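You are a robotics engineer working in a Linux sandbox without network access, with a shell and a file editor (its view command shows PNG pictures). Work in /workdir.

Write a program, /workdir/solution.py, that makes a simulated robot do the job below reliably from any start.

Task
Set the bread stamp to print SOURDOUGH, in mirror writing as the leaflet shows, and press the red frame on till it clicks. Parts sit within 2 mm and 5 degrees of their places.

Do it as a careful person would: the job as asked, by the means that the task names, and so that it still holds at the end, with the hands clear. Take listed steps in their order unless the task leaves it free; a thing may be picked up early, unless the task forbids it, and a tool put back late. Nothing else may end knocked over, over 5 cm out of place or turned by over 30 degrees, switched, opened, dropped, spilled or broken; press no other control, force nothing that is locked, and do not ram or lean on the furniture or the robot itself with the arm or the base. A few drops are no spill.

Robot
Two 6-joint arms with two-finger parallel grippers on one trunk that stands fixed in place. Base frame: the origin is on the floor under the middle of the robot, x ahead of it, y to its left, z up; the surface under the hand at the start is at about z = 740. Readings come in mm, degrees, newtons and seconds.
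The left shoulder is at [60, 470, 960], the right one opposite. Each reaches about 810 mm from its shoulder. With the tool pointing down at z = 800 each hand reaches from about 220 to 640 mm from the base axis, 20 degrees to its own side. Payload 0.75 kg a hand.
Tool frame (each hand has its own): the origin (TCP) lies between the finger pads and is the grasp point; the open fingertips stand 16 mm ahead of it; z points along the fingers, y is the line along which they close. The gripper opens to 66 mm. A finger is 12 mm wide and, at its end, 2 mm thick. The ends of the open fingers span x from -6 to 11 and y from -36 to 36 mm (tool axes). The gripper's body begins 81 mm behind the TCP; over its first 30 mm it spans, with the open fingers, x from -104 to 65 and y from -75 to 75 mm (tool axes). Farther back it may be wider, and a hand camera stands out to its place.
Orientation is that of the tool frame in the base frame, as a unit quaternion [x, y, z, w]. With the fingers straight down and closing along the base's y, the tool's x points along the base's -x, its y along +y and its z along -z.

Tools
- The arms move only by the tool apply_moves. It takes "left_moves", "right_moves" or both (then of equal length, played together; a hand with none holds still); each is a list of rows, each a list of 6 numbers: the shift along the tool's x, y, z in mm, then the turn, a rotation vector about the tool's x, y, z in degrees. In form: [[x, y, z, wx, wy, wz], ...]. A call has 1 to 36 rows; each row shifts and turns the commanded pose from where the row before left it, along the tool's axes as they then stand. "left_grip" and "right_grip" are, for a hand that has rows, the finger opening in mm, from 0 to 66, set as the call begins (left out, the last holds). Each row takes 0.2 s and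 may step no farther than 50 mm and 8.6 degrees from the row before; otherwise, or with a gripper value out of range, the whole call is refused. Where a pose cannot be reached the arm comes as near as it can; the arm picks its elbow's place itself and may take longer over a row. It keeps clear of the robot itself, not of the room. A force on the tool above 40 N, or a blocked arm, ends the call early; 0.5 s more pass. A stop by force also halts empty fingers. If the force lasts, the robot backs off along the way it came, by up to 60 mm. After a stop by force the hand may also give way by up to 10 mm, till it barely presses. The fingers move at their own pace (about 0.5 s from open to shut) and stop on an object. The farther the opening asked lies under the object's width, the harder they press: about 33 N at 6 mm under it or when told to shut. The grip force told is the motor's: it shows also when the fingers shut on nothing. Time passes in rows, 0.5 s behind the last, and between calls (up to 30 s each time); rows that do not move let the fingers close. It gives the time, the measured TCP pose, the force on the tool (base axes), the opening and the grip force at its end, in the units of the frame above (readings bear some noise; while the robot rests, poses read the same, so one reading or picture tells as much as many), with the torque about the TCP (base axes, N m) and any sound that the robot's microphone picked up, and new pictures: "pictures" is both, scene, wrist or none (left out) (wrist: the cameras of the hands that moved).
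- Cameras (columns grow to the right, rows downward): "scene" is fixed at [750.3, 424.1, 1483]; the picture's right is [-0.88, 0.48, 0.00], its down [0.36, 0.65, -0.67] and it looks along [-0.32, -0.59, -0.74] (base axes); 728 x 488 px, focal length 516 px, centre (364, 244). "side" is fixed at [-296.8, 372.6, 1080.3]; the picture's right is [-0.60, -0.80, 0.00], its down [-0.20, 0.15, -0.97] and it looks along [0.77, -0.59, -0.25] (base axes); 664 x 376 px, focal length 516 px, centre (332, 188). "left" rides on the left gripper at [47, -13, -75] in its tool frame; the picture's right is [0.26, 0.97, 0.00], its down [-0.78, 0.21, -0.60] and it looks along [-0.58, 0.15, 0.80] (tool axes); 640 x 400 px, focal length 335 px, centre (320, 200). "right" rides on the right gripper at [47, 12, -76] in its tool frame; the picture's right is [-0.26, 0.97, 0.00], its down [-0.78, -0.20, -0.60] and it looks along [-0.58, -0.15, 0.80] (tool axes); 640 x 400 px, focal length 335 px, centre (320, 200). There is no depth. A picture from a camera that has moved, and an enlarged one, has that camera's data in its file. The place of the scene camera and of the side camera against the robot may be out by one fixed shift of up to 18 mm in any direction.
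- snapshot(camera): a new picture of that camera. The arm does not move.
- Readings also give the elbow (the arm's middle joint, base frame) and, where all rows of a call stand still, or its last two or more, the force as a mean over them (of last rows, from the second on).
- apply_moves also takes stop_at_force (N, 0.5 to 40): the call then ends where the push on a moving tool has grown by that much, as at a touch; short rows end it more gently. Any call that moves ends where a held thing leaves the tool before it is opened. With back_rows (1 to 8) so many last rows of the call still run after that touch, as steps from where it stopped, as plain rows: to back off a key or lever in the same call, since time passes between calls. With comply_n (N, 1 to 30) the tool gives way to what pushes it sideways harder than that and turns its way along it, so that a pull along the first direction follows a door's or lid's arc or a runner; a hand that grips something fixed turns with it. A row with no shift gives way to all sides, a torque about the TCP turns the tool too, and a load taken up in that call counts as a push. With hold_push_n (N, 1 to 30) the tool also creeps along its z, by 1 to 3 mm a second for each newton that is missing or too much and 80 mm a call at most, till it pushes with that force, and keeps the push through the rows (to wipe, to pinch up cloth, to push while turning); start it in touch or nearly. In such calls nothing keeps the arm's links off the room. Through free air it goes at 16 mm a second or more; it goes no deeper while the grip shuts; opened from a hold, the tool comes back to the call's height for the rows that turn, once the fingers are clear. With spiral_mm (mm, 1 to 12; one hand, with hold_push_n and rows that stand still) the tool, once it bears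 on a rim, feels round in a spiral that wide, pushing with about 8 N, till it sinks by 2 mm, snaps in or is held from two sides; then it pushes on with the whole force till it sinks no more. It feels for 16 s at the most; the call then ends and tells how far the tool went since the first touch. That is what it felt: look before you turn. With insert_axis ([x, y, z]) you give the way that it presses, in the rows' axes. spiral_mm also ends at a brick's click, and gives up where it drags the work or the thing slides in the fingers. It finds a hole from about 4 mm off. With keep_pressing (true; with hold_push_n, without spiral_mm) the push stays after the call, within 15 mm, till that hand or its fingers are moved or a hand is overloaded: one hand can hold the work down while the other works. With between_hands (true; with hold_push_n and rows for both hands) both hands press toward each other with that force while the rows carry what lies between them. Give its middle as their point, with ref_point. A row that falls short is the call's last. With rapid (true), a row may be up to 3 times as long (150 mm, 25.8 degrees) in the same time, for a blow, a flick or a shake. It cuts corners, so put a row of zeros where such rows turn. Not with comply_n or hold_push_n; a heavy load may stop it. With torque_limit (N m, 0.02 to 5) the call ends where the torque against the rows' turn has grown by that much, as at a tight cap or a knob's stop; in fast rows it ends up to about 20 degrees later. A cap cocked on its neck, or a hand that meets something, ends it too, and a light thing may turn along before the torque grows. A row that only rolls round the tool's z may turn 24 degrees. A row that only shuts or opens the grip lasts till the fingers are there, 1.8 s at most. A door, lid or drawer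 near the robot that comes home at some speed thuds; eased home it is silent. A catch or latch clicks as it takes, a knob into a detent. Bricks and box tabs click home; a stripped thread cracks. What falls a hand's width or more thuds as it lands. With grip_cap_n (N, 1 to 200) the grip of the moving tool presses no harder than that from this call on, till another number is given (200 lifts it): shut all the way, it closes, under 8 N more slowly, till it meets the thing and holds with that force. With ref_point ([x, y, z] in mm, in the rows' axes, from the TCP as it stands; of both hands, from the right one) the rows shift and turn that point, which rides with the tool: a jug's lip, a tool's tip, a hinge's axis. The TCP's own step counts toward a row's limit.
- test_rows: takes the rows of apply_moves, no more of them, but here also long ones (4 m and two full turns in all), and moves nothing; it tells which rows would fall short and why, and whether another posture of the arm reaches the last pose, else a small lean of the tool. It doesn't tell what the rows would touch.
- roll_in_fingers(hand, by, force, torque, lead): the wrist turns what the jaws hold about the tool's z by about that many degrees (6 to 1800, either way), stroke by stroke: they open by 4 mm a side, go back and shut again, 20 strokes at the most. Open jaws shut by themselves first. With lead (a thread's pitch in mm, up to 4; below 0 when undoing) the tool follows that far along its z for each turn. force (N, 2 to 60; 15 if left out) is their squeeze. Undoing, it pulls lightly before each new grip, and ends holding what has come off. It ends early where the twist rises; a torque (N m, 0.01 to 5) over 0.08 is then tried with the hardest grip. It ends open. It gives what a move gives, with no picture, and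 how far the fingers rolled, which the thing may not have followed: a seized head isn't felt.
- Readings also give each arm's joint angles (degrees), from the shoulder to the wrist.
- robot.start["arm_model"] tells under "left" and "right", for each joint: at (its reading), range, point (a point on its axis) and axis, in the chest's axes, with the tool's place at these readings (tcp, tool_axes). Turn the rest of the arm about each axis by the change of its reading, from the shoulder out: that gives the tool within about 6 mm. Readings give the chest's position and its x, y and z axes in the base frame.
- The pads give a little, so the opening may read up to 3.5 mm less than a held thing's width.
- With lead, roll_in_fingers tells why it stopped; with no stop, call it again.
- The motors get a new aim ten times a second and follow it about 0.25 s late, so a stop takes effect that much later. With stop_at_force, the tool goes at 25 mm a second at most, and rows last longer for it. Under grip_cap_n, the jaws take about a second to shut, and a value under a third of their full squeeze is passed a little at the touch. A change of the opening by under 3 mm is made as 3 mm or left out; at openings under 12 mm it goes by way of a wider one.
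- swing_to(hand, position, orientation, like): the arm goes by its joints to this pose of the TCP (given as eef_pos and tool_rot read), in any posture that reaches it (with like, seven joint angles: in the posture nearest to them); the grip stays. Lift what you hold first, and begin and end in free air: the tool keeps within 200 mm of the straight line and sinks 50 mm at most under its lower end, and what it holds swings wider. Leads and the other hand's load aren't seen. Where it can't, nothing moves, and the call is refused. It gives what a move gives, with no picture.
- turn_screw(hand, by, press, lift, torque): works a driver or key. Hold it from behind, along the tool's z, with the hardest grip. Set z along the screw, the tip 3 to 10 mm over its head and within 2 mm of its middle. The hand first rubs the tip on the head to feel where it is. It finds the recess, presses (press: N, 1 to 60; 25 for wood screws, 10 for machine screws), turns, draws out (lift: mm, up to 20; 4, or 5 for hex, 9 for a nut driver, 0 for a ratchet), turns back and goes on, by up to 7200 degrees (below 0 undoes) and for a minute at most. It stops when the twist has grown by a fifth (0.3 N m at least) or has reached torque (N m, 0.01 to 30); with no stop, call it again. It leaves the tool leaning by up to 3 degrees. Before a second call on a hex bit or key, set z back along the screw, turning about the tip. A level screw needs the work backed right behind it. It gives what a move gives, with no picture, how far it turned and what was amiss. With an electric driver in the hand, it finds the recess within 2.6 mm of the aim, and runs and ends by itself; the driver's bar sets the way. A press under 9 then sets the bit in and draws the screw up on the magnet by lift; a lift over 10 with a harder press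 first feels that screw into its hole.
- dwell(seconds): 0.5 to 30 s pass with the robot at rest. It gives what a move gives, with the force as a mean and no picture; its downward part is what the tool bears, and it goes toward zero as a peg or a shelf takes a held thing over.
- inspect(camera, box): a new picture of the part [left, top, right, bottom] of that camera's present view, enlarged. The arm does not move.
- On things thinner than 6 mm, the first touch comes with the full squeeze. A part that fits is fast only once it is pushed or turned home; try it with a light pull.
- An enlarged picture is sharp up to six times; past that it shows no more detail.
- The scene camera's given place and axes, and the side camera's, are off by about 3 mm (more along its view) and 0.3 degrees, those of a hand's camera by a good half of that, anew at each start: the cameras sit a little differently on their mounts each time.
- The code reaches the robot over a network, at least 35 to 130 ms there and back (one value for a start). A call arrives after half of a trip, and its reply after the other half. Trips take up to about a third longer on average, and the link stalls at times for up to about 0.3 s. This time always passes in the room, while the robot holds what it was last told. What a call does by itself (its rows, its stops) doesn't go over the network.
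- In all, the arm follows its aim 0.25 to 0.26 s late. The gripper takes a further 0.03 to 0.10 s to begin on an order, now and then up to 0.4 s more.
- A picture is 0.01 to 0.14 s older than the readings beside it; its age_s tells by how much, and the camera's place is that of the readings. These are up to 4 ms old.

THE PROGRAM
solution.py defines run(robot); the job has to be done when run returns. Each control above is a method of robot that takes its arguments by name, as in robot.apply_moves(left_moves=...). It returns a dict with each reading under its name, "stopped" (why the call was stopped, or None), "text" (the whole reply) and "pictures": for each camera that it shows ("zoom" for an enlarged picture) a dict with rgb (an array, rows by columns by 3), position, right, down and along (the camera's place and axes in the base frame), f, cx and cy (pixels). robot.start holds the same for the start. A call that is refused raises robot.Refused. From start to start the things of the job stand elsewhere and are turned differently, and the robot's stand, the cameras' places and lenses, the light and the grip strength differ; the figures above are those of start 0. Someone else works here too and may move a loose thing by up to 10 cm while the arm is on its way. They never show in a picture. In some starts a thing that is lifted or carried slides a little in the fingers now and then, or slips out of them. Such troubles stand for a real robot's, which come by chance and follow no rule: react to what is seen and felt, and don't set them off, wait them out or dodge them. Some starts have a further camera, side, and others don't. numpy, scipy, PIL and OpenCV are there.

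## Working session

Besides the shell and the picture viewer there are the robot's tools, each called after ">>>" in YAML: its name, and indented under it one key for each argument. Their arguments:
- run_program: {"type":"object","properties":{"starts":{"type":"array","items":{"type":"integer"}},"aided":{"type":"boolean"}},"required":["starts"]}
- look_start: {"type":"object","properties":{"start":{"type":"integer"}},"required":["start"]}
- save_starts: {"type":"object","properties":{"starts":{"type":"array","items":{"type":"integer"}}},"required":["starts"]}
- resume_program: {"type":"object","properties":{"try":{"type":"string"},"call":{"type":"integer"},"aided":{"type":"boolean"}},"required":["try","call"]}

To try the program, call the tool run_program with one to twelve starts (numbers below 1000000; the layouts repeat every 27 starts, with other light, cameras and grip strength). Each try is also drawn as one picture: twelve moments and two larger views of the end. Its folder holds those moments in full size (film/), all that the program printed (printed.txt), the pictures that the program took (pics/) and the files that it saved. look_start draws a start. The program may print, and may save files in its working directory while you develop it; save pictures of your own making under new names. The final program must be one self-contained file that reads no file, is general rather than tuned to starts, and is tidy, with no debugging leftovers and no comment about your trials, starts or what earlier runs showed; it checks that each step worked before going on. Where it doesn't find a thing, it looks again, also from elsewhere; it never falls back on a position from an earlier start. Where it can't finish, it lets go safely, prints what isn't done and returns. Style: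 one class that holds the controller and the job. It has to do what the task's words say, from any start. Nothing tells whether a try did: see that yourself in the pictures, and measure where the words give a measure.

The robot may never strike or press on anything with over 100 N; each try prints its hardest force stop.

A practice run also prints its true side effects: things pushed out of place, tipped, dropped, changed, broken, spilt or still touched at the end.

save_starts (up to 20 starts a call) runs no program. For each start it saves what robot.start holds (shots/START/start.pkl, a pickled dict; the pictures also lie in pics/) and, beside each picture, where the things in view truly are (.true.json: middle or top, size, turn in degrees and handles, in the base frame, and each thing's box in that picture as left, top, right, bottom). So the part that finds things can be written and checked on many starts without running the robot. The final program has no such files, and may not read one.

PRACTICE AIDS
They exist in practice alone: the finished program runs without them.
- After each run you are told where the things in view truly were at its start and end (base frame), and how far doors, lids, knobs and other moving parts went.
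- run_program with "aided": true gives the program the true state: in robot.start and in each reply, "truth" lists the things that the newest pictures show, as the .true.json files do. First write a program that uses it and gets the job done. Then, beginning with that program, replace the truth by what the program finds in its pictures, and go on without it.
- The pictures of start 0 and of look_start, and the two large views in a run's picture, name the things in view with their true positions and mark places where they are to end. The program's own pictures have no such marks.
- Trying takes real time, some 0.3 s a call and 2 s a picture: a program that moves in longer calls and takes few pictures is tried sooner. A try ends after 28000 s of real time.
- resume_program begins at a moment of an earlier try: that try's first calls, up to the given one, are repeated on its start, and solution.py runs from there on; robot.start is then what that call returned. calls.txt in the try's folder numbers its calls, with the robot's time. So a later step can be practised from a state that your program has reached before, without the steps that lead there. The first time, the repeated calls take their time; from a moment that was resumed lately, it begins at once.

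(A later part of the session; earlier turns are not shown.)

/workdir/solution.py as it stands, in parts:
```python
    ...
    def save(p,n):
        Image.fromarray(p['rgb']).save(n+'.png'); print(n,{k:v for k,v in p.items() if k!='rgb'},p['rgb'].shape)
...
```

>>> run_program:
  starts: [0]
  aided: true

```text
start 0: the program ran to its end; ended at 3 s after 11 calls; force stops 0; side effects: none; picture: runs/004_start0/film.png
truly, at the start (base frame, mm): bread stamp block middle [479.0, -119.0, 758.0], turned -93.0 degrees; letter s block middle [495.0, 133.0, 753.0], turned -174.0 degrees; letter o block middle [345.0, -208.0, 753.0], turned 108.0 degrees; letter u block middle [320.0, -19.0, 753.0], turned 71.0 degrees; letter r block middle [412.0, -144.0, 753.0], turned 164.0 degrees; letter d block middle [557.0, 60.0, 753.0], turned -113.0 degrees; letter o block middle [380.0, -54.0, 753.0], turned 1.0 degrees; letter u block middle [419.0, -296.0, 753.0], turned 148.0 degrees; letter g block middle [306.0, -257.0, 753.0], turned -142.0 degrees; letter h block middle [384.0, 194.0, 753.0], turned -45.0 degrees; stamp frame middle [599.0, -123.0, 745.0], turned -94.0 degrees; letter y block middle [327.0, -105.0, 753.0], turned -85.0 degrees; letter e block middle [482.0, -285.0, 753.0], turned -98.0 degrees; thermometer middle [362.0, 255.0, 748.0], turned -82.0 degrees; green mailer right inner wall middle [402.0, 353.0, 741.0], turned to 0.0 degrees (shut 90.0, open 0.0); salt box middle [537.0, 330.0, 748.0], turned -98.0 degrees
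truly, at the end (base frame, mm): bread stamp block middle [479.0, -119.0, 758.0], turned -93.0 degrees; letter s block middle [495.0, 133.0, 753.0], turned -174.0 degrees; letter o block middle [345.0, -208.0, 753.0], turned 108.0 degrees; letter u block middle [320.0, -19.0, 753.0], turned 71.0 degrees; letter r block middle [412.0, -144.0, 753.0], turned 164.0 degrees; letter d block middle [557.0, 60.0, 753.0], turned -113.0 degrees; letter o block middle [380.0, -54.0, 753.0], turned 1.0 degrees; letter u block middle [419.0, -296.0, 753.0], turned 148.0 degrees; letter g block middle [306.0, -257.0, 753.0], turned -142.0 degrees; letter h block middle [384.0, 194.0, 753.0], turned -45.0 degrees; stamp frame middle [599.0, -123.0, 745.0], turned -94.0 degrees; letter y block middle [327.0, -105.0, 753.0], turned -85.0 degrees; letter e block middle [482.0, -285.0, 753.0], turned -98.0 degrees; thermometer middle [362.0, 255.0, 748.0], turned -82.0 degrees; green mailer right inner wall middle [402.0, 353.0, 741.0], turned to 0.0 degrees (shut 90.0, open 0.0); salt box middle [537.0, 330.0, 748.0], turned -98.0 degrees
truly, parts that move: green mailer right inner wall turns from 90 (shut) to 0 (open) degrees: 0 at the start, 0 to 0 on the way, 0 at the end
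: 2157.9, 'cx': 1029.7, 'cy': 451.2, 'age_s': 0.101} (376, 664, 3)
side2 {'position': array([-296.8,  372.6, 1080.3]), 'right': array([-0.605 , -0.7962,  0.    ]), 'down': array([-0.2009,  0.1526, -0.9677]), 'along': array([ 0.7705, -0.5854, -0.2523]), 'f': 2284.9, 'cx': 1468.6, 'cy': 168.1, 'age_s': 0.094} (376, 664, 3)
side3 {'position': array([-296.8,  372.6, 1080.3]), 'right': array([-0.605 , -0.7962,  0.    ]), 'down': array([-0.2009,  0.1526, -0.9677]), 'along': array([ 0.7705, -0.5854, -0.2523]), 'f': 2449.8, 'cx': 1052.9, 'cy': 214.1, 'age_s': 0.107} (376, 664, 3)
side4 {'position': array([-296.8,  372.6, 1080.3]), 'right': array([-0.605 , -0.7962,  0.    ]), 'down': array([-0.2009,  0.1526, -0.9677]), 'along': array([ 0.7705, -0.5854, -0.2523]), 'f': 1213.8, 'cx': 780.2, 'cy': 253.8, 'age_s': 0.099} (376, 664, 3)
side5 {'position': array([-296.8,  372.6, 1080.3]), 'right': array([-0.605 , -0.7962,  0.    ]), 'down': array([-0.2009,  0.1526, -0.9677]), 'along': array([ 0.7705, -0.5854, -0.2523]), 'f': 2143.6, 'cx': 589.3, 'cy': 34.4, 'age_s': 0.092} (376, 664, 3)
scene0 {'position': array([ 750.3,  424.1, 1483. ]), 'right': array([-0.8756,  0.483 ,  0.    ]), 'down': array([ 0.3575,  0.6481, -0.6724]), 'along': array([-0.3248, -0.5887, -0.7402]), 'f': 1678.5, 'cx': 458.3, 'cy': 126.9, 'age_s': 0.057} (488, 728, 3)
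scene1 {'position': array([ 750.3,  424.1, 1483. ]), 'right': array([-0.8756,  0.483 ,  0.    ]), 'down': array([ 0.3575,  0.6481, -0.6724]), 'along': array([-0.3248, -0.5887, -0.7402]), 'f': 2086.6, 'cx': 299.3, 'cy': 280.4, 'age_s': 0.093} (488, 728, 3)
left0 {'position': array([ 302.6,   29.4, 1091.1]), 'right': array([-0.2497,  0.968 ,  0.025 ]), 'down': array([0.7832, 0.1867, 0.5931]), 'along': array([ 0.5694,  0.1677, -0.8048]), 'f': 1128.2, 'cx': 875.8, 'cy': 673.7, 'age_s': 0.021} (400, 640, 3)
left1 {'position': array([ 302.6,   29.4, 1091.1]), 'right': array([-0.2497,  0.968 ,  0.0251]), 'down': array([0.7832, 0.1867, 0.5931]), 'along': array([ 0.5694,  0.1677, -0.8048]), 'f': 739.2, 'cx': 485.5, 'cy': -41.4, 'age_s': 0.02} (400, 640, 3)
left2 {'position': array([ 302.6,   29.4, 1091.1]), 'right': array([-0.2497,  0.968 ,  0.0251]), 'down': array([0.7832, 0.1867, 0.5931]), 'along': array([ 0.5694,  0.1677, -0.8048]), 'f': 974.4, 'cx': 465.5, 'cy': 185.5, 'age_s': 0.043} (400, 640, 3)
dict_keys(['stopped', 'text', '2.91 times; it has an f, cx and cy of its own', 'truth', 'pictures'])
2.91 times; it has an f, cx and cy of its own
```

```bash
cd /workdir/runs/004_start0; ls -R . | head -60; cat calls.txt; head -c 1500 printed.txt; cat > /workdir/dev/mont.py <<'E'
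import sys
from PIL import Image, ImageDraw
def mont(fs,out,cols=2,scale=1.0,label=True):
    ims=[Image.open(f).convert('RGB') if isinstance(f,str) else Image.fromarray(f) for f in fs]
    if scale!=1: ims=[i.resize((int(i.width*scale),int(i.height*scale)),Image.LANCZOS) for i in ims]
    w=max(i.width for i in ims);h=max(i.height for i in ims)
    rows=(len(ims)+cols-1)//cols
    M=Image.new('RGB',(w*cols,h*rows))
    for k,i in enumerate(ims):
        if label and isinstance(fs[k],str): ImageDraw.Draw(i).text((3,3),fs[k][-34:],fill=(255,0,255))
        M.paste(i,((k%cols)*w,(k//cols)*h))
    M.save(out)
if __name__=='__main__':
    mont(sys.argv[4:],sys.argv[1],int(sys.argv[2]),float(sys.argv[3]))
E
python3 /workdir/dev/mont.py /tmp/a.png 2 1 side?.png;  python3 /workdir/dev/mont.py /tmp/b.png 2 1 scene?.png left?.png
```

```text
.:
calls.txt
film
film.png
left0.png
left1.png
left2.png
pics
printed.txt
scene0.png
scene1.png
side0.png
side1.png
side2.png
side3.png
side4.png
side5.png
solution.py

./film:
00_0s.png
01_0s.png
02_0s.png
03_0s.png
04_0s.png
05_0s.png
06_3s.png
07_3s.png
08_3s.png
09_3s.png
10_3s.png
11_3s.png

./pics:
000_left.json
000_left.png
000_right.json
000_right.png
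000_scene.json
000_scene.png
000_side.json
000_side.png
001_zoom.json
001_zoom.png
002_zoom.json
002_zoom.png
003_zoom.json
003_zoom.png
004_zoom.json
004_zoom.png
005_zoom.json
005_zoom.png
006_zoom.json
006_zoom.png
007_zoom.json
007_zoom.png
008_zoom.json
008_zoom.png
009_zoom.json
009_zoom.png
1 0.2 s inspect
2 0.4 s inspect
3 0.7 s inspect
4 1.0 s inspect
5 1.2 s inspect
6 1.5 s inspect
7 1.8 s inspect
8 2.1 s inspect
9 2.5 s inspect
10 2.8 s inspect
11 3.1 s inspect
['Refused', 'start']
dict_keys(['stopped', 'text', 't', 'left_eef_pos', 'left_tool_rot', 'left_contact_force', 'left_wrist_torque', 'left_width', 'left_gripper_force', 'left_joint angles', 'left_elbow', 'right_eef_pos', 'right_tool_rot', 'right_contact_force', 'right_wrist_torque', 'right_width', 'right_gripper_force', 'right_joint angles', 'right_elbow', 'chest position', 'chest axes', 'truth', 'pictures', 'arm_model'])
side0 {'position': array([-296.8,  372.6, 1080.3]), 'right': array([-0.605 , -0.7962,  0.    ]), 'down': array([-0.2009,  0.1526, -0.9677]), 'along': array([ 0.7705, -0.5854, -0.2523]), 'f': 2157.9, 'cx': 1387.0, 'cy': 451.2, 'age_s': 0.109} (376, 664, 3)
side1 {'position': array([-296.8,  372.6, 1080.3]), 'right': array([-0.605 , -0.7962,  0.    ]), 'down': array([-0.2009,  0.1526, -0.9677]), 'along': array([ 0.7705, -0.5854, -0.2523]), 'f': 2157.9, 'cx': 1029.7, 'cy': 451.2, 'age_s': 0.101} (376, 664, 3)
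side2 {'position': array([-296.8,  372.6, 1080.3]), 'right': array([-0.605 , -0.7962,  0.    ]), 'down': array([-0.2009,  0.1526, -0.9677]), 'along': array([ 0.7705, -0.5854, -0.2523]), 'f': 2284.9, 'cx': 1468.6, 'cy': 168.1, 'age_s': 0.094} (376, 664, 3)
side3 {'position': array([-296.8,  372.6, 1080.3]), 'right': array([-0.605 , -0.7962,  0.    ]), 'down': array([-0.2009,  0.1526, -0.9677]), 'along': array([ 0.7705, -0.5854, -0.2523]), 'f': 2449.8, 'cx': 1052.9, 'cy': 214.1, 'age_s': 0.107} (376, 664, 3)
side4 {'position': array([-296.8,  372.6, 1080.3]),
```

View /tmp/a.png

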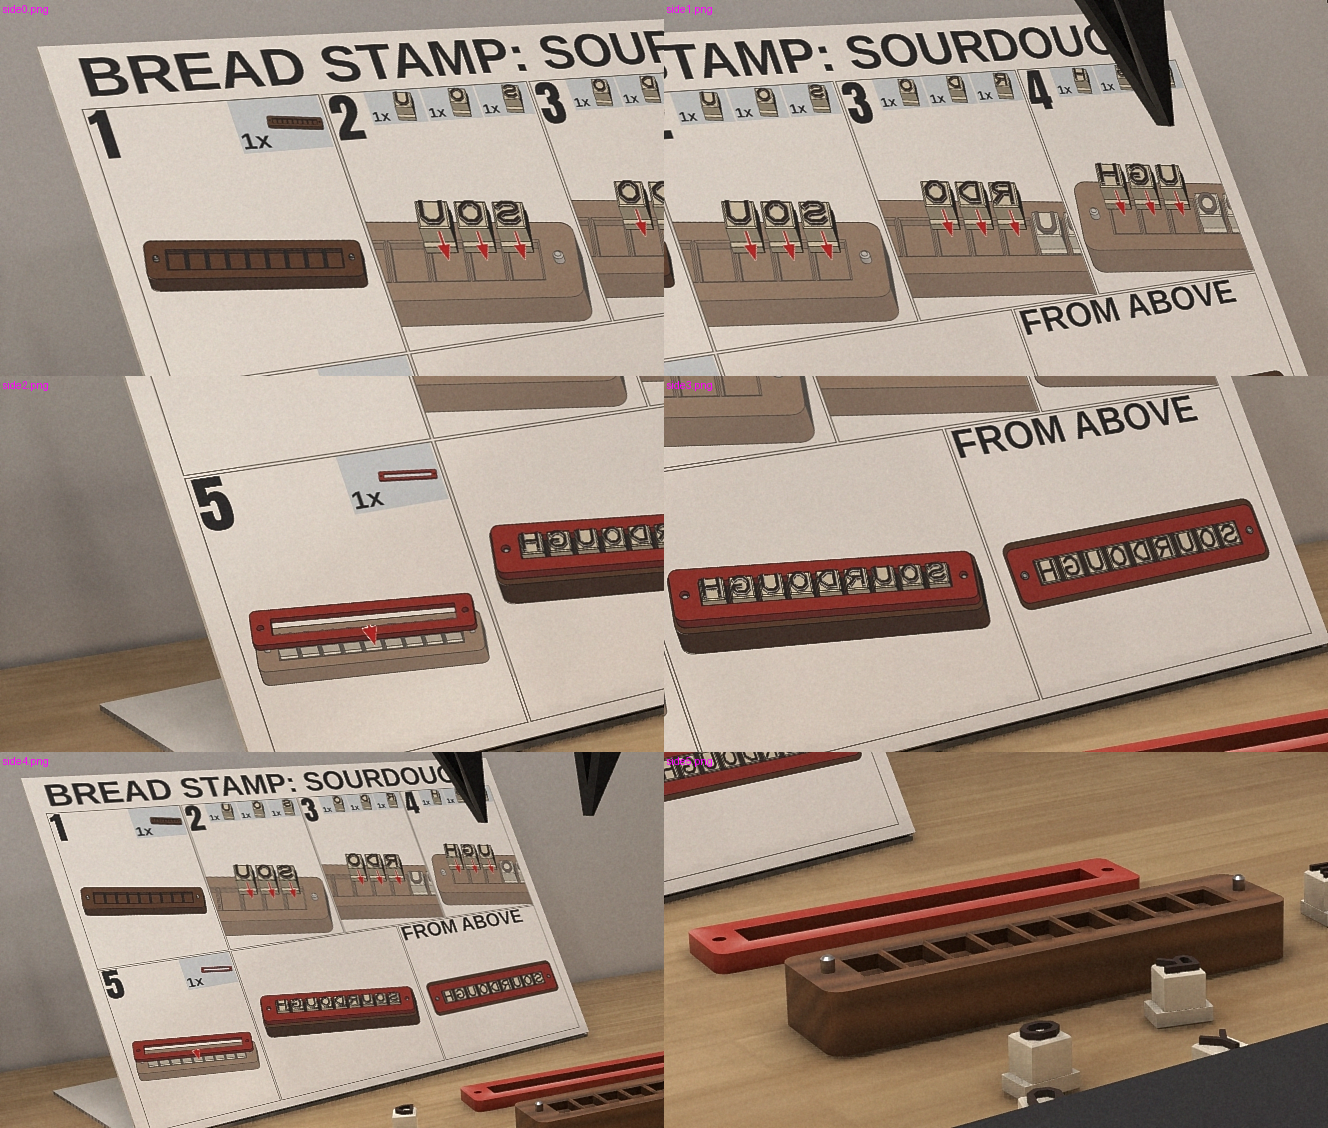

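View /tmp/b.png

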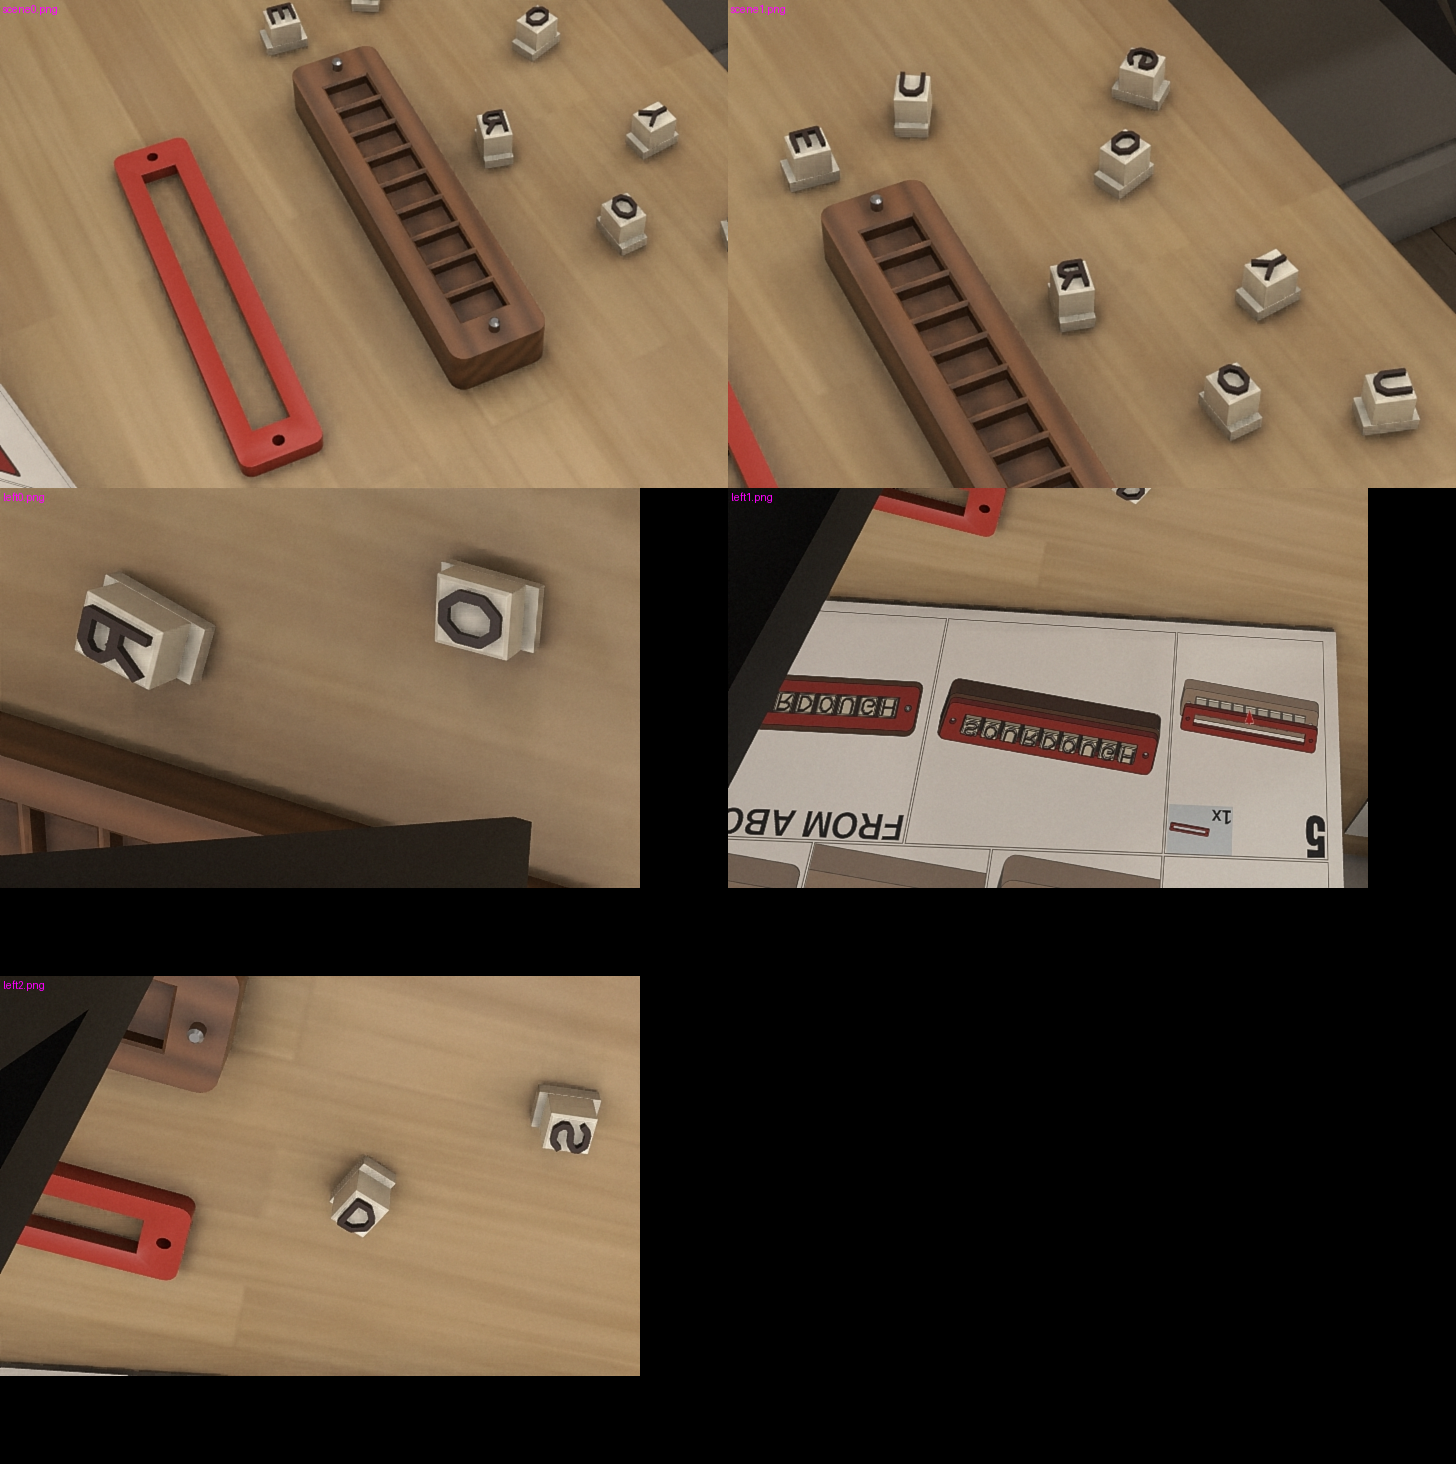

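```bash
cd /workdir; cat > solution.py <<'E'
import numpy as np, pickle
from PIL import Image
from scipy.spatial.transform import Rotation as R
np.set_printoptions(precision=2,suppress=True,linewidth=200)
DOWN=np.diag([-1.,1,-1])
def Rz(a): return R.from_euler('z',a,degrees=True).as_matrix()
def Ry(a): return R.from_euler('y',a,degrees=True).as_matrix()
class B:
    def __init__(s,robot): s.r=robot; s.st=dict(robot.start); s.log=[]
    def pose(s,h): return np.array(s.st[h+'_eef_pos']),R.from_quat(s.st[h+'_tool_rot']).as_matrix()
    def mv(s,h,rows,**k):
        r=s.r.apply_moves(**{h+'_moves':[list(map(float,x)) for x in rows]},**k); s.st.update(r); return r
    def go(s,h,p,Rm,step=30,**k):
        p0,R0=s.pose(h); rv=R.from_matrix(R0.T@Rm).as_rotvec(degrees=True); d=np.array(p)-p0
        n=int(max(1,np.ceil(np.linalg.norm(d)/step),np.ceil(np.linalg.norm(rv)/8)))
        rows=[]
        for i in range(n):
            Ri=R0@R.from_rotvec(rv*i/n,degrees=True).as_matrix()
            rows.append(list(Ri.T@d/n)+list(rv/n))
        r=s.mv(h,rows,**k); p1,R1=s.pose(h)
        print('go',np.array(p),'err',p1-p,R.from_matrix(R1@Rm.T).as_rotvec(degrees=True),r['stopped'],s.st[h+'_contact_force'],s.st[h+'_joint angles'])
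        return r
    def shot(s,n,cam,box=None):
        r=s.r.snapshot(camera=cam) if box is None else s.r.inspect(camera=cam,box=box)
        p=r['pictures'][cam if box is None else 'zoom']
        Image.fromarray(p['rgb']).save(n+'.png'); pickle.dump((p,{k:v for k,v in s.st.items() if k!='pictures'}),open(n+'.pkl','wb'))
def run(robot):
    b=B(robot); h='right'
    b.mv('left',[[20,40,0,0,0,0]]*5)
    Rt=Rz(90)@DOWN
    b.go(h,[476,-190,900],Rt); b.go(h,[476,-190,900],Rt)
    b.shot('a0',h); b.shot('a1',h,[160,0,480,200]); b.shot('g0','scene',[200,50,500,290]);b.shot('g1','side',[180,80,420,260])
    b.go(h,[476,-190,820],Rt); r=b.go(h,[476,-190,820],Rt); print(r['text']); print(r.keys())
    b.shot('b0',h); b.shot('b1',h,[200,0,440,150]); b.shot('b2',h,[200,120,440,270])
    Rt=Rz(90)@DOWN@Ry(37)
    b.go(h,[476,-230,830],Rt); b.go(h,[476,-230,830],Rt)
    b.shot('c0',h); b.shot('c1',h,[200,100,440,250]); b.shot('c2',h,[200,230,440,380])
    Rt=Rz(90)@DOWN
    b.go(h,[476,-190,830],Rt); b.go(h,[476,-190,830],Rt)
    for ax in range(6):
        for sg in (1,-1):
            p0,R0=b.pose(h); out=[]
            for i in range(8):
                row=np.zeros(6); row[ax]=sg*(1 if ax<3 else 0.5)
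                b.mv(h,[row]); p1,R1=b.pose(h)
                out.append(np.r_[R0.T@(p1-p0),R.from_matrix(R0.T@R1).as_rotvec(degrees=True),b.st[h+'_contact_force']])
            print('axis',ax,sg); print(np.array(out))
E
```

```text
(no output)
```

>>> run_program:
  starts: [0]

```text
start 0: the program ran to its end; ended at 96 s after 115 calls; force stops 0; side effects: none; picture: runs/005_start0/film.png
truly, at the start (base frame, mm): bread stamp block middle [479.0, -119.0, 758.0], turned -93.0 degrees; letter s block middle [495.0, 133.0, 753.0], turned -174.0 degrees; letter o block middle [345.0, -208.0, 753.0], turned 108.0 degrees; letter u block middle [320.0, -19.0, 753.0], turned 71.0 degrees; letter r block middle [412.0, -144.0, 753.0], turned 164.0 degrees; letter d block middle [557.0, 60.0, 753.0], turned -113.0 degrees; letter o block middle [380.0, -54.0, 753.0], turned 1.0 degrees; letter u block middle [419.0, -296.0, 753.0], turned 148.0 degrees; letter g block middle [306.0, -257.0, 753.0], turned -142.0 degrees; letter h block middle [384.0, 194.0, 753.0], turned -45.0 degrees; stamp frame middle [599.0, -123.0, 745.0], turned -94.0 degrees; letter y block middle [327.0, -105.0, 753.0], turned -85.0 degrees; letter e block middle [482.0, -285.0, 753.0], turned -98.0 degrees; thermometer middle [362.0, 255.0, 748.0], turned -82.0 degrees; green mailer right inner wall middle [402.0, 353.0, 741.0], turned to 0.0 degrees (shut 90.0, open 0.0); salt box middle [537.0, 330.0, 748.0], turned -98.0 degrees
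truly, at the end (base frame, mm): bread stamp block middle [479.0, -119.0, 758.0], turned -93.0 degrees; letter s block middle [495.0, 133.0, 753.0], turned -174.0 degrees; letter o block middle [345.0, -208.0, 753.0], turned 108.0 degrees; letter u block middle [320.0, -19.0, 753.0], turned 71.0 degrees; letter r block middle [412.0, -144.0, 753.0], turned 164.0 degrees; letter d block middle [557.0, 60.0, 753.0], turned -113.0 degrees; letter o block middle [380.0, -54.0, 753.0], turned 1.0 degrees; letter u block middle [419.0, -296.0, 753.0], turned 148.0 degrees; letter g block middle [306.0, -257.0, 753.0], turned -142.0 degrees; letter h block middle [384.0, 194.0, 753.0], turned -45.0 degrees; stamp frame middle [599.0, -123.0, 745.0], turned -94.0 degrees; letter e block middle [482.0, -285.0, 753.0], turned -98.0 degrees; letter y block middle [327.0, -105.0, 753.0], turned -85.0 degrees; thermometer middle [362.0, 255.0, 748.0], turned -82.0 degrees; green mailer right inner wall middle [402.0, 353.0, 741.0], turned to 0.0 degrees (shut 90.0, open 0.0); green mailer right front ear middle [320.0, 426.0, 741.0], turned to -0.0 degrees (shut 90.0, open 0.0)
truly, parts that move: green mailer right inner wall turns from 90 (shut) to 0 (open) degrees: 0 at the start, 0 to 0 on the way, 0 at the end; green mailer right front ear turns from 90 (shut) to 0 (open) degrees: -0 at the start, -0 to -0 on the way, -0 at the end; green mailer right wall top turns from 90 (shut) to 0 (open) degrees: 0 at the start, 0 to 0 on the way, 0 at the end
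 3.48  0.25  0.31 11.1   6.   -2.8 ]
 [ 2.73 -3.49  1.79  3.81  0.41  0.31 10.7   6.3  -3.5 ]]
axis 3 -1
[[-0.8   1.52  0.2  -0.16 -0.17 -0.16  8.6   6.   -3.4 ]
 [ 0.11  4.12  0.12 -1.05  0.08 -0.   -1.2  -1.2  -2.8 ]
 [-0.99  4.78 -1.93 -1.21 -0.07  0.17 -3.7  -2.5  -2.6 ]
 [-2.09  5.45 -2.48 -1.54 -0.41 -0.31 -2.6  -0.3  -2.5 ]
 [-2.29  5.83 -4.21 -1.94 -0.33 -0.31 -4.3  -1.9  -1.1 ]
 [-3.4   4.93 -7.15 -2.11 -0.33 -0.31 -9.3  -5.6  -0.1 ]
 [-3.9   3.74 -9.78 -2.67 -0.57 -0.3  -9.4  -5.9   0.2 ]
 [-3.6   4.89 -9.15 -3.24 -0.65 -0.22 -9.9  -5.    1.2 ]]
axis 4 1
[[  0.7   -1.1   -0.39  -0.     0.32  -0.25 -10.1   -7.     1.9 ]
 [  2.5   -2.3   -0.5    0.08   1.05  -0.33  -9.2   -6.9    1.  ]
 [  2.4   -2.4   -0.5    0.08   1.05  -0.33  -8.6   -6.3    0.8 ]
 [  3.41  -2.79   0.29   0.08   1.86   0.23  -9.5   -7.2    0.8 ]
 [  3.01  -2.99   0.2   -0.08   2.51   0.23  -9.    -7.5    0.2 ]
 [  4.11  -3.69  -0.01   0.08   2.84   0.22  -7.8   -5.8    1.2 ]
 [  3.61  -3.89   0.1   -0.08   3.64  -0.1   -9.1   -6.8    1.1 ]
 [  4.21  -4.39   0.2    0.08   3.81  -0.11  -8.4   -6.2    1.4 ]]
axis 4 -1
[[-0.99 -0.9  -0.14  0.16 -0.16  0.09  1.8   0.1   1.5 ]
 [-2.61  0.29  0.06 -0.08 -0.73  0.16 -7.9  -4.2   1.  ]
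 [-4.   -0.21 -0.01  0.07 -0.89  0.33  0.    0.6   0.8 ]
 [-6.33  0.19  0.36 -0.09 -1.7   0.33  4.6   3.3   1.1 ]
 [-5.79  1.43  3.37 -0.09 -1.86  0.25  6.    4.5   0.1 ]
 [-6.1   1.56  5.26 -0.24 -2.35  0.17  7.9   7.5  -1.5 ]
 [-5.3   2.19  7.1  -0.4  -2.67  0.01  8.8   6.7  -2.7 ]
 [-4.98  1.91  8.62 -0.64 -3.4   0.01 10.6   7.7  -2.8 ]]
axis 5 1
[[ 0.7   0.7   0.69  0.    0.    0.   10.7   6.9  -2.6 ]
 [ 0.9   0.7  -0.11  0.08 -0.08  0.49 10.3   8.2  -3.3 ]
 [ 0.9   0.7  -0.01  0.08 -0.08  0.81 10.5   7.4  -3.6 ]
 [ 2.09  2.   -0.42 -0.32  0.33  1.46 -1.4  -0.6  -2.9 ]
 [ 1.39  1.5  -0.41 -0.16  0.16  2.11  1.9   1.6  -3.  ]
 [ 1.49  1.5  -0.61 -0.15  0.17  2.59  2.    1.1  -2.8 ]
 [ 1.59  1.6  -0.71 -0.23  0.08  3.16 -3.4  -2.   -2.8 ]
 [ 1.59  1.6  -0.91 -0.23  0.09  3.73 -3.2  -1.7  -2.6 ]]
axis 5 -1
[[-0.1   0.01 -0.1   0.08  0.08 -0.   -2.5  -2.5  -1.4 ]
 [-0.21 -0.19 -0.3   0.08  0.08 -0.32 -4.   -1.   -1.8 ]
 [-0.11 -0.09 -0.4  -0.    0.   -0.81 -1.8  -0.4  -2.  ]
 [-0.21 -0.19 -0.6   0.08  0.08 -1.3  -0.9  -0.1  -3.  ]
 [-0.23 -0.39 -0.8   0.08  0.08 -2.11  4.1   2.4  -3.  ]
 [-0.23 -0.49 -0.9   0.08  0.08 -2.43  4.1   2.5  -3.  ]
 [-0.45 -0.67 -1.    0.16 -0.   -2.67  2.1   1.3  -2.1 ]
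 [-0.89 -1.35 -1.3   0.31 -0.17 -3.4   6.9   4.9  -2.1 ]]
```

```bash
cd /workdir/runs/005_start0; head -92 printed.txt; python3 /workdir/dev/mont.py /tmp/a.png 3 0.9 a?.png b?.png c?.png; python3 /workdir/dev/mont.py /tmp/b.png 2 1 g?.png
```

```text
go [ 476 -190  900] err [ 1.9 -4.2 -1.6] [-0.73  0.24 -0.81] None [-8.3, -6.6, 0.2] [33.6, 33.1, 0.0, 72.5, -0.5, 74.9, -55.5]
go [ 476 -190  900] err [ 2.   0.6 -2. ] [-0.   -0.49  0.4 ] None [7.5, 4.2, 0.8] [34.0, 33.1, 0.0, 72.6, -0.2, 74.0, -56.4]
go [ 476 -190  820] err [2.6 3.3 7.8] [ 0.4  -0.24  0.4 ] None [1.6, 0.1, 3.2] [34.0, 38.6, 0.0, 77.1, 0.1, 63.9, -56.5]
go [ 476 -190  820] err [-2.1 -0.2 -1.8] [ 0.24 -0.08 -0.16] None [2.7, 1.1, 2.8] [34.1, 38.6, 0.0, 79.2, 0.0, 62.1, -55.8]
t: 9.1
left_eef_pos: [249.0, 241.3, 1016.1]
left_tool_rot: [0.002, 1.0, 0.009, -0.005]
left_contact_force: [3.2, -5.0, 0.3]
left_wrist_torque: [0.04, 0.09, 0.11]
left_width: 66.0
left_gripper_force: 0.0
left_joint angles: [50.5, -10.3, 0.0, 110.0, -0.2, 81.5, 50.3]
left_elbow: [63.0, 466.1, 1266.1]
right_eef_pos: [473.9, -190.2, 818.2]
right_tool_rot: [-0.706, 0.708, 0.001, 0.002]
right_contact_force: [2.7, 1.1, 2.8]
right_wrist_torque: [0.02, 0.13, 0.09]
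right_width: 66.0
right_gripper_force: 0.1
right_joint angles: [34.1, 38.6, 0.0, 79.2, 0.0, 62.1, -55.8]
right_elbow: [254.1, -339.0, 1156.9]
right joints allow a turn about the tool's z of: [230.0, -120.0]
chest position: [-0.0, -0.2, 960.1]
chest axes: [[1.0, 0.0, 0.0], [0.0, 1.0, 0.0], [0.0, 0.0, 1.0]]
dict_keys(['stopped', 'text', 't', 'left_eef_pos', 'left_tool_rot', 'left_contact_force', 'left_wrist_torque', 'left_width', 'left_gripper_force', 'left_joint angles', 'left_elbow', 'right_eef_pos', 'right_tool_rot', 'right_contact_force', 'right_wrist_torque', 'right_width', 'right_gripper_force', 'right_joint angles', 'right_elbow', "right joints allow a turn about the tool's z of", 'chest position', 'chest axes', 'pictures'])
go [ 476 -230  830] err [-1.6 -2.8 -2.7] [0.16 0.95 0.02] None [-10.4, -9.1, 2.4] [40.6, 51.3, 0.0, 61.1, -26.7, 93.7, -45.3]
go [ 476 -230  830] err [ 0.5 -0.6 -0.4] [-0.28  0.15 -0.05] None [-11.5, -10.0, 1.9] [40.8, 51.7, 0.0, 60.0, -27.3, 94.4, -44.9]
go [ 476 -190  830] err [-3.   2.7 -7.7] [-1.13  0.32  0.16] None [10.6, 7.5, -3.7] [34.7, 39.0, 0.0, 77.4, -1.0, 64.5, -55.0]
go [ 476 -190  830] err [-0.3  0.   0. ] [-0.08 -0.24  0.16] None [10.8, 7.8, -3.7] [34.1, 37.8, 0.0, 78.2, -0.3, 64.0, -55.9]
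axis 0 1
[[ 0.   -0.3  -0.6   0.   -0.49 -0.16  9.6   7.4  -3.3 ]
 [ 0.7   1.01  0.9  -0.24 -0.41 -0.16 11.    7.5  -3.3 ]
 [ 2.    1.31  0.9  -0.08 -0.41 -0.16 10.4   7.3  -4.1 ]
 [ 3.1   1.31  0.7  -0.08 -0.41 -0.16  9.9   7.7  -3.2 ]
 [ 3.69  1.61  0.6  -0.16 -0.49 -0.16  9.9   8.1  -2.7 ]
 [ 4.69  1.81  0.2  -0.16 -0.49 -0.16  9.7   7.5  -3.8 ]
 [ 5.49  1.62  0.9  -0.16 -0.49 -0.16  9.9   6.8  -3.7 ]
 [ 6.6   1.32  0.6  -0.16 -0.49 -0.16  9.6   7.2  -3.1 ]]
axis 0 -1
[[ 0.   -0.1   0.1   0.16  0.   -0.   10.4   7.8  -2.9 ]
 [ 0.1   0.   -0.    0.16  0.   -0.    7.5   6.   -2.9 ]
 [ 0.2   0.2  -0.1   0.    0.    0.    0.3  -0.1  -2.  ]
 [ 0.2   0.3  -0.3   0.    0.    0.   -3.8  -2.9  -2.6 ]
 [ 0.1   0.2  -0.5   0.    0.    0.   -3.6  -2.4  -2.8 ]
 [-0.21 -1.   -1.7   0.08 -0.08 -0.   -3.8  -3.7  -3.3 ]
 [-1.11 -0.81 -2.59  0.08 -0.08 -0.   -4.8  -3.8  -1.5 ]
 [-2.72 -0.52 -2.98  0.24 -0.08 -0.   -4.   -3.7  -1.6 ]]
axis 1 1
[[-0.2  -0.   -0.1   0.    0.    0.   -4.   -3.8  -0.4 ]
 [-0.8   0.1   0.11  0.08 -0.08 -0.    3.    0.9  -0.2 ]
 [-1.3   0.49  0.11  0.08 -0.08  0.16  6.9   4.9  -1.5 ]
 [-1.9   0.79  0.31  0.16 -0.16 -0.    8.2   4.8  -1.7 ]
 [-1.7   1.49  0.81  0.08 -0.08  0.16  8.9   4.   -2.1 ]
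 [-1.6   2.7   2.3  -0.08 -0.08  0.16  9.1   5.6  -1.7 ]
 [-0.6   4.42  3.48 -0.24  0.08  0.16 11.8   7.2  -3.2 ]
 [-0.5   4.92  3.78 -0.24  0.08  0.16 11.2   6.9  -4.1 ]]
axis 1 -1
[[-0.3   0.1   0.    0.    0.    0.   10.8   6.5  -3.3 ]
 [-0.2   0.3  -0.2   0.    0.    0.    4.4   2.3  -2.6 ]
 [-0.2   0.4  -0.3   0.    0.    0.    4.2   2.2  -3.5 ]
 [-0.2   0.5  -0.5  -0.08  0.08  0.   -2.4  -1.6  -2.9 ]
 [-0.61 -0.2  -1.8   0.    0.    0.   -4.2  -2.5  -2.7 ]
 [-1.42 -1.21 -3.59  0.08 -0.08 -0.   -6.1  -4.2  -2.2 ]
 [-2.03 -2.21 -4.58  0.32 -0.16 -0.   -6.3  -2.6  -2.3 ]
 [-2.63 -3.12 -5.58  0.41 -0.24 -0.   -7.1  -5.   -0.8 ]]
axis 2 1
[[-0.81 -1.12 -1.58  0.16 -0.16 -0.   -8.6  -5.8   0.4 ]
 [-1.02 -1.52 -1.88  0.16 -0.16 -0.   -9.2  -5.7   0.8 ]
 [-1.31 -2.42 -1.76  0.41 -0.24 -0.   -5.8  -2.9   2.1 ]
 [-1.6  -2.41 -0.36  0.41 -0.4  -0.   -4.6  -3.3   2.4 ]
 [-1.6  -2.41 -0.36  0.41 -0.4  -0.   -4.1  -3.    3.1 ]
 [-1.36 -2.38  2.64  0.16 -0.16 -0.   -9.1  -6.5   1.  ]
 [-1.66 -2.88  2.54  0.24 -0.24 -0.   -4.8  -4.4   2.1 ]
 [-1.35 -2.57  4.04  0.24 -0.08 -0.   -6.7  -5.3   2.7 ]]
axis 2 -1
[[-0.3  -0.4   0.01  0.   -0.16  0.    1.    0.6   1.5 ]
 [ 0.    0.    0.1  -0.08 -0.08  0.   -3.   -1.3   0.3 ]
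 [ 0.1   0.    0.1  -0.08 -0.08  0.   -1.    0.3   0.2 ]
 [ 0.4   0.5   0.09 -0.24  0.08  0.   -2.4  -0.1  -1.4 ]
 [ 0.5   0.6  -0.01 -0.24  0.08  0.   -3.   -2.2  -1.6 ]
 [ 0.7   0.9  -0.12 -0.32  0.16  0.   -1.8  -1.5  -2.2 ]
 [ 1.09  1.3  -0.33 -0.57  0.24  0.   -3.4  -1.6  -1.7 ]
 [ 1.19  1.3  -0.43 -0.57  0.24  0.   -2.3  -1.6  -1.9 ]]
axis 3 1
[[-0.09 -2.2  -0.09  0.73 -0.08 -0.17  6.3   4.1  -0.3 ]
 [-0.1  -2.2  -0.19  0.73 -0.08 -0.17  6.9   4.6  -1.9 ]
 [ 1.93 -2.19  2.49  1.3   0.16  0.16 11.    6.4  -3.  ]
 [ 2.42 -2.69  1.99  1.86  0.25  0.15  8.2   4.3  -2.  ]
 [ 2.82 -2.79  1.68  2.43  0.    0.15 11.2   6.4  -4.5 ]
 [ 2.03 -3.69  1.99  2.92  0.17  0.31 10.1   6.4  -3.2 ]
 [ 1.83 -2.99  2.19  3.48  0.25  0.31 11.1   6.   -2.8 ]
 [ 2.73 -3.49  1.79  3.81  0.41  0.31 10.7   6.3  -3.5 ]]
```

View /tmp/a.png

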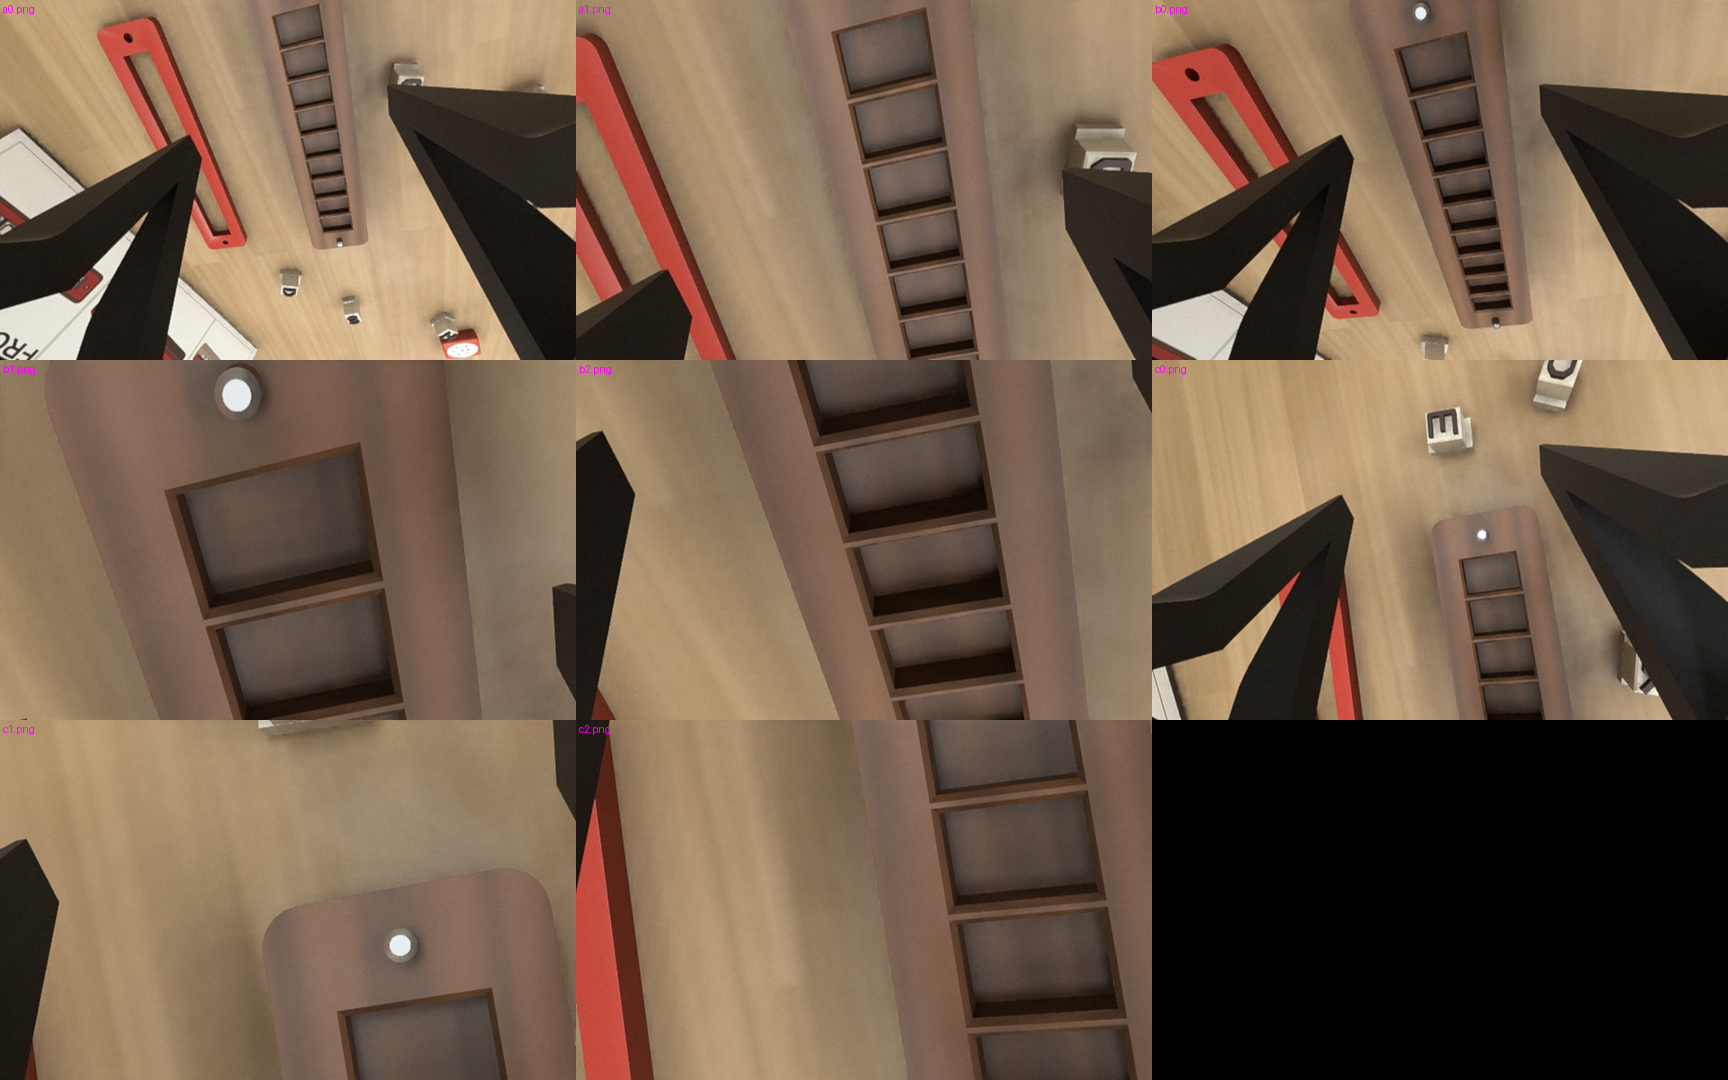

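View /tmp/b.png

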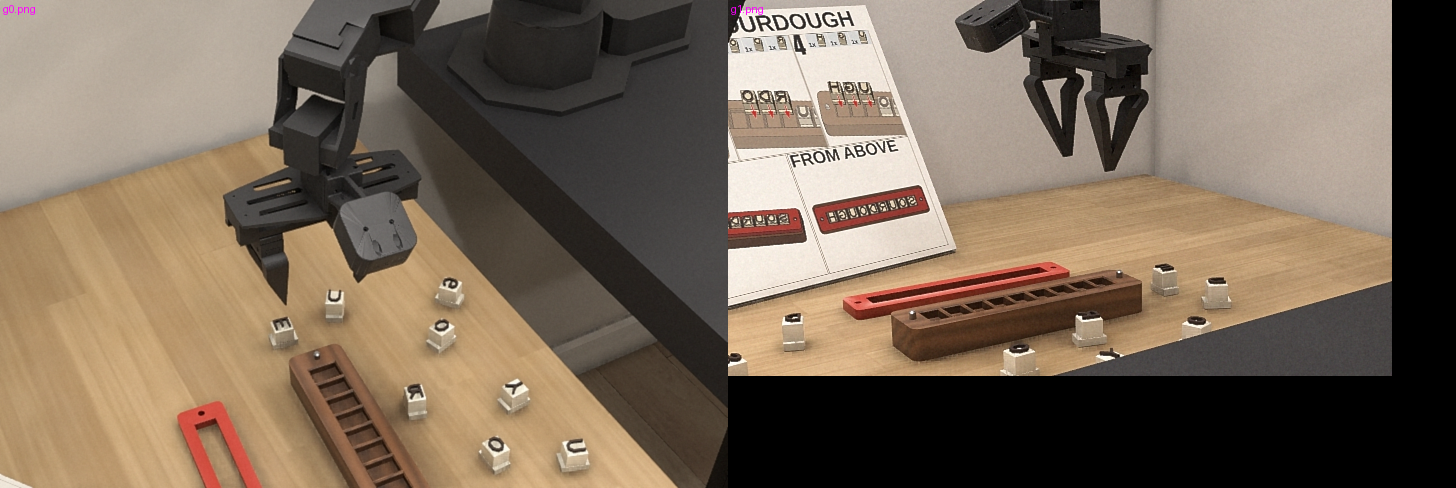

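```bash
cd /workdir; python3 dev/mont.py /tmp/a.png 5 0.5 $(for i in $(seq 2 26); do echo shots/$i/pics/000_scene.png; done); python3 dev/mont.py /tmp/b.png 5 0.55 $(for i in $(seq 2 26); do echo shots/$i/pics/000_left.png; done)
```

```text
(no output)
```

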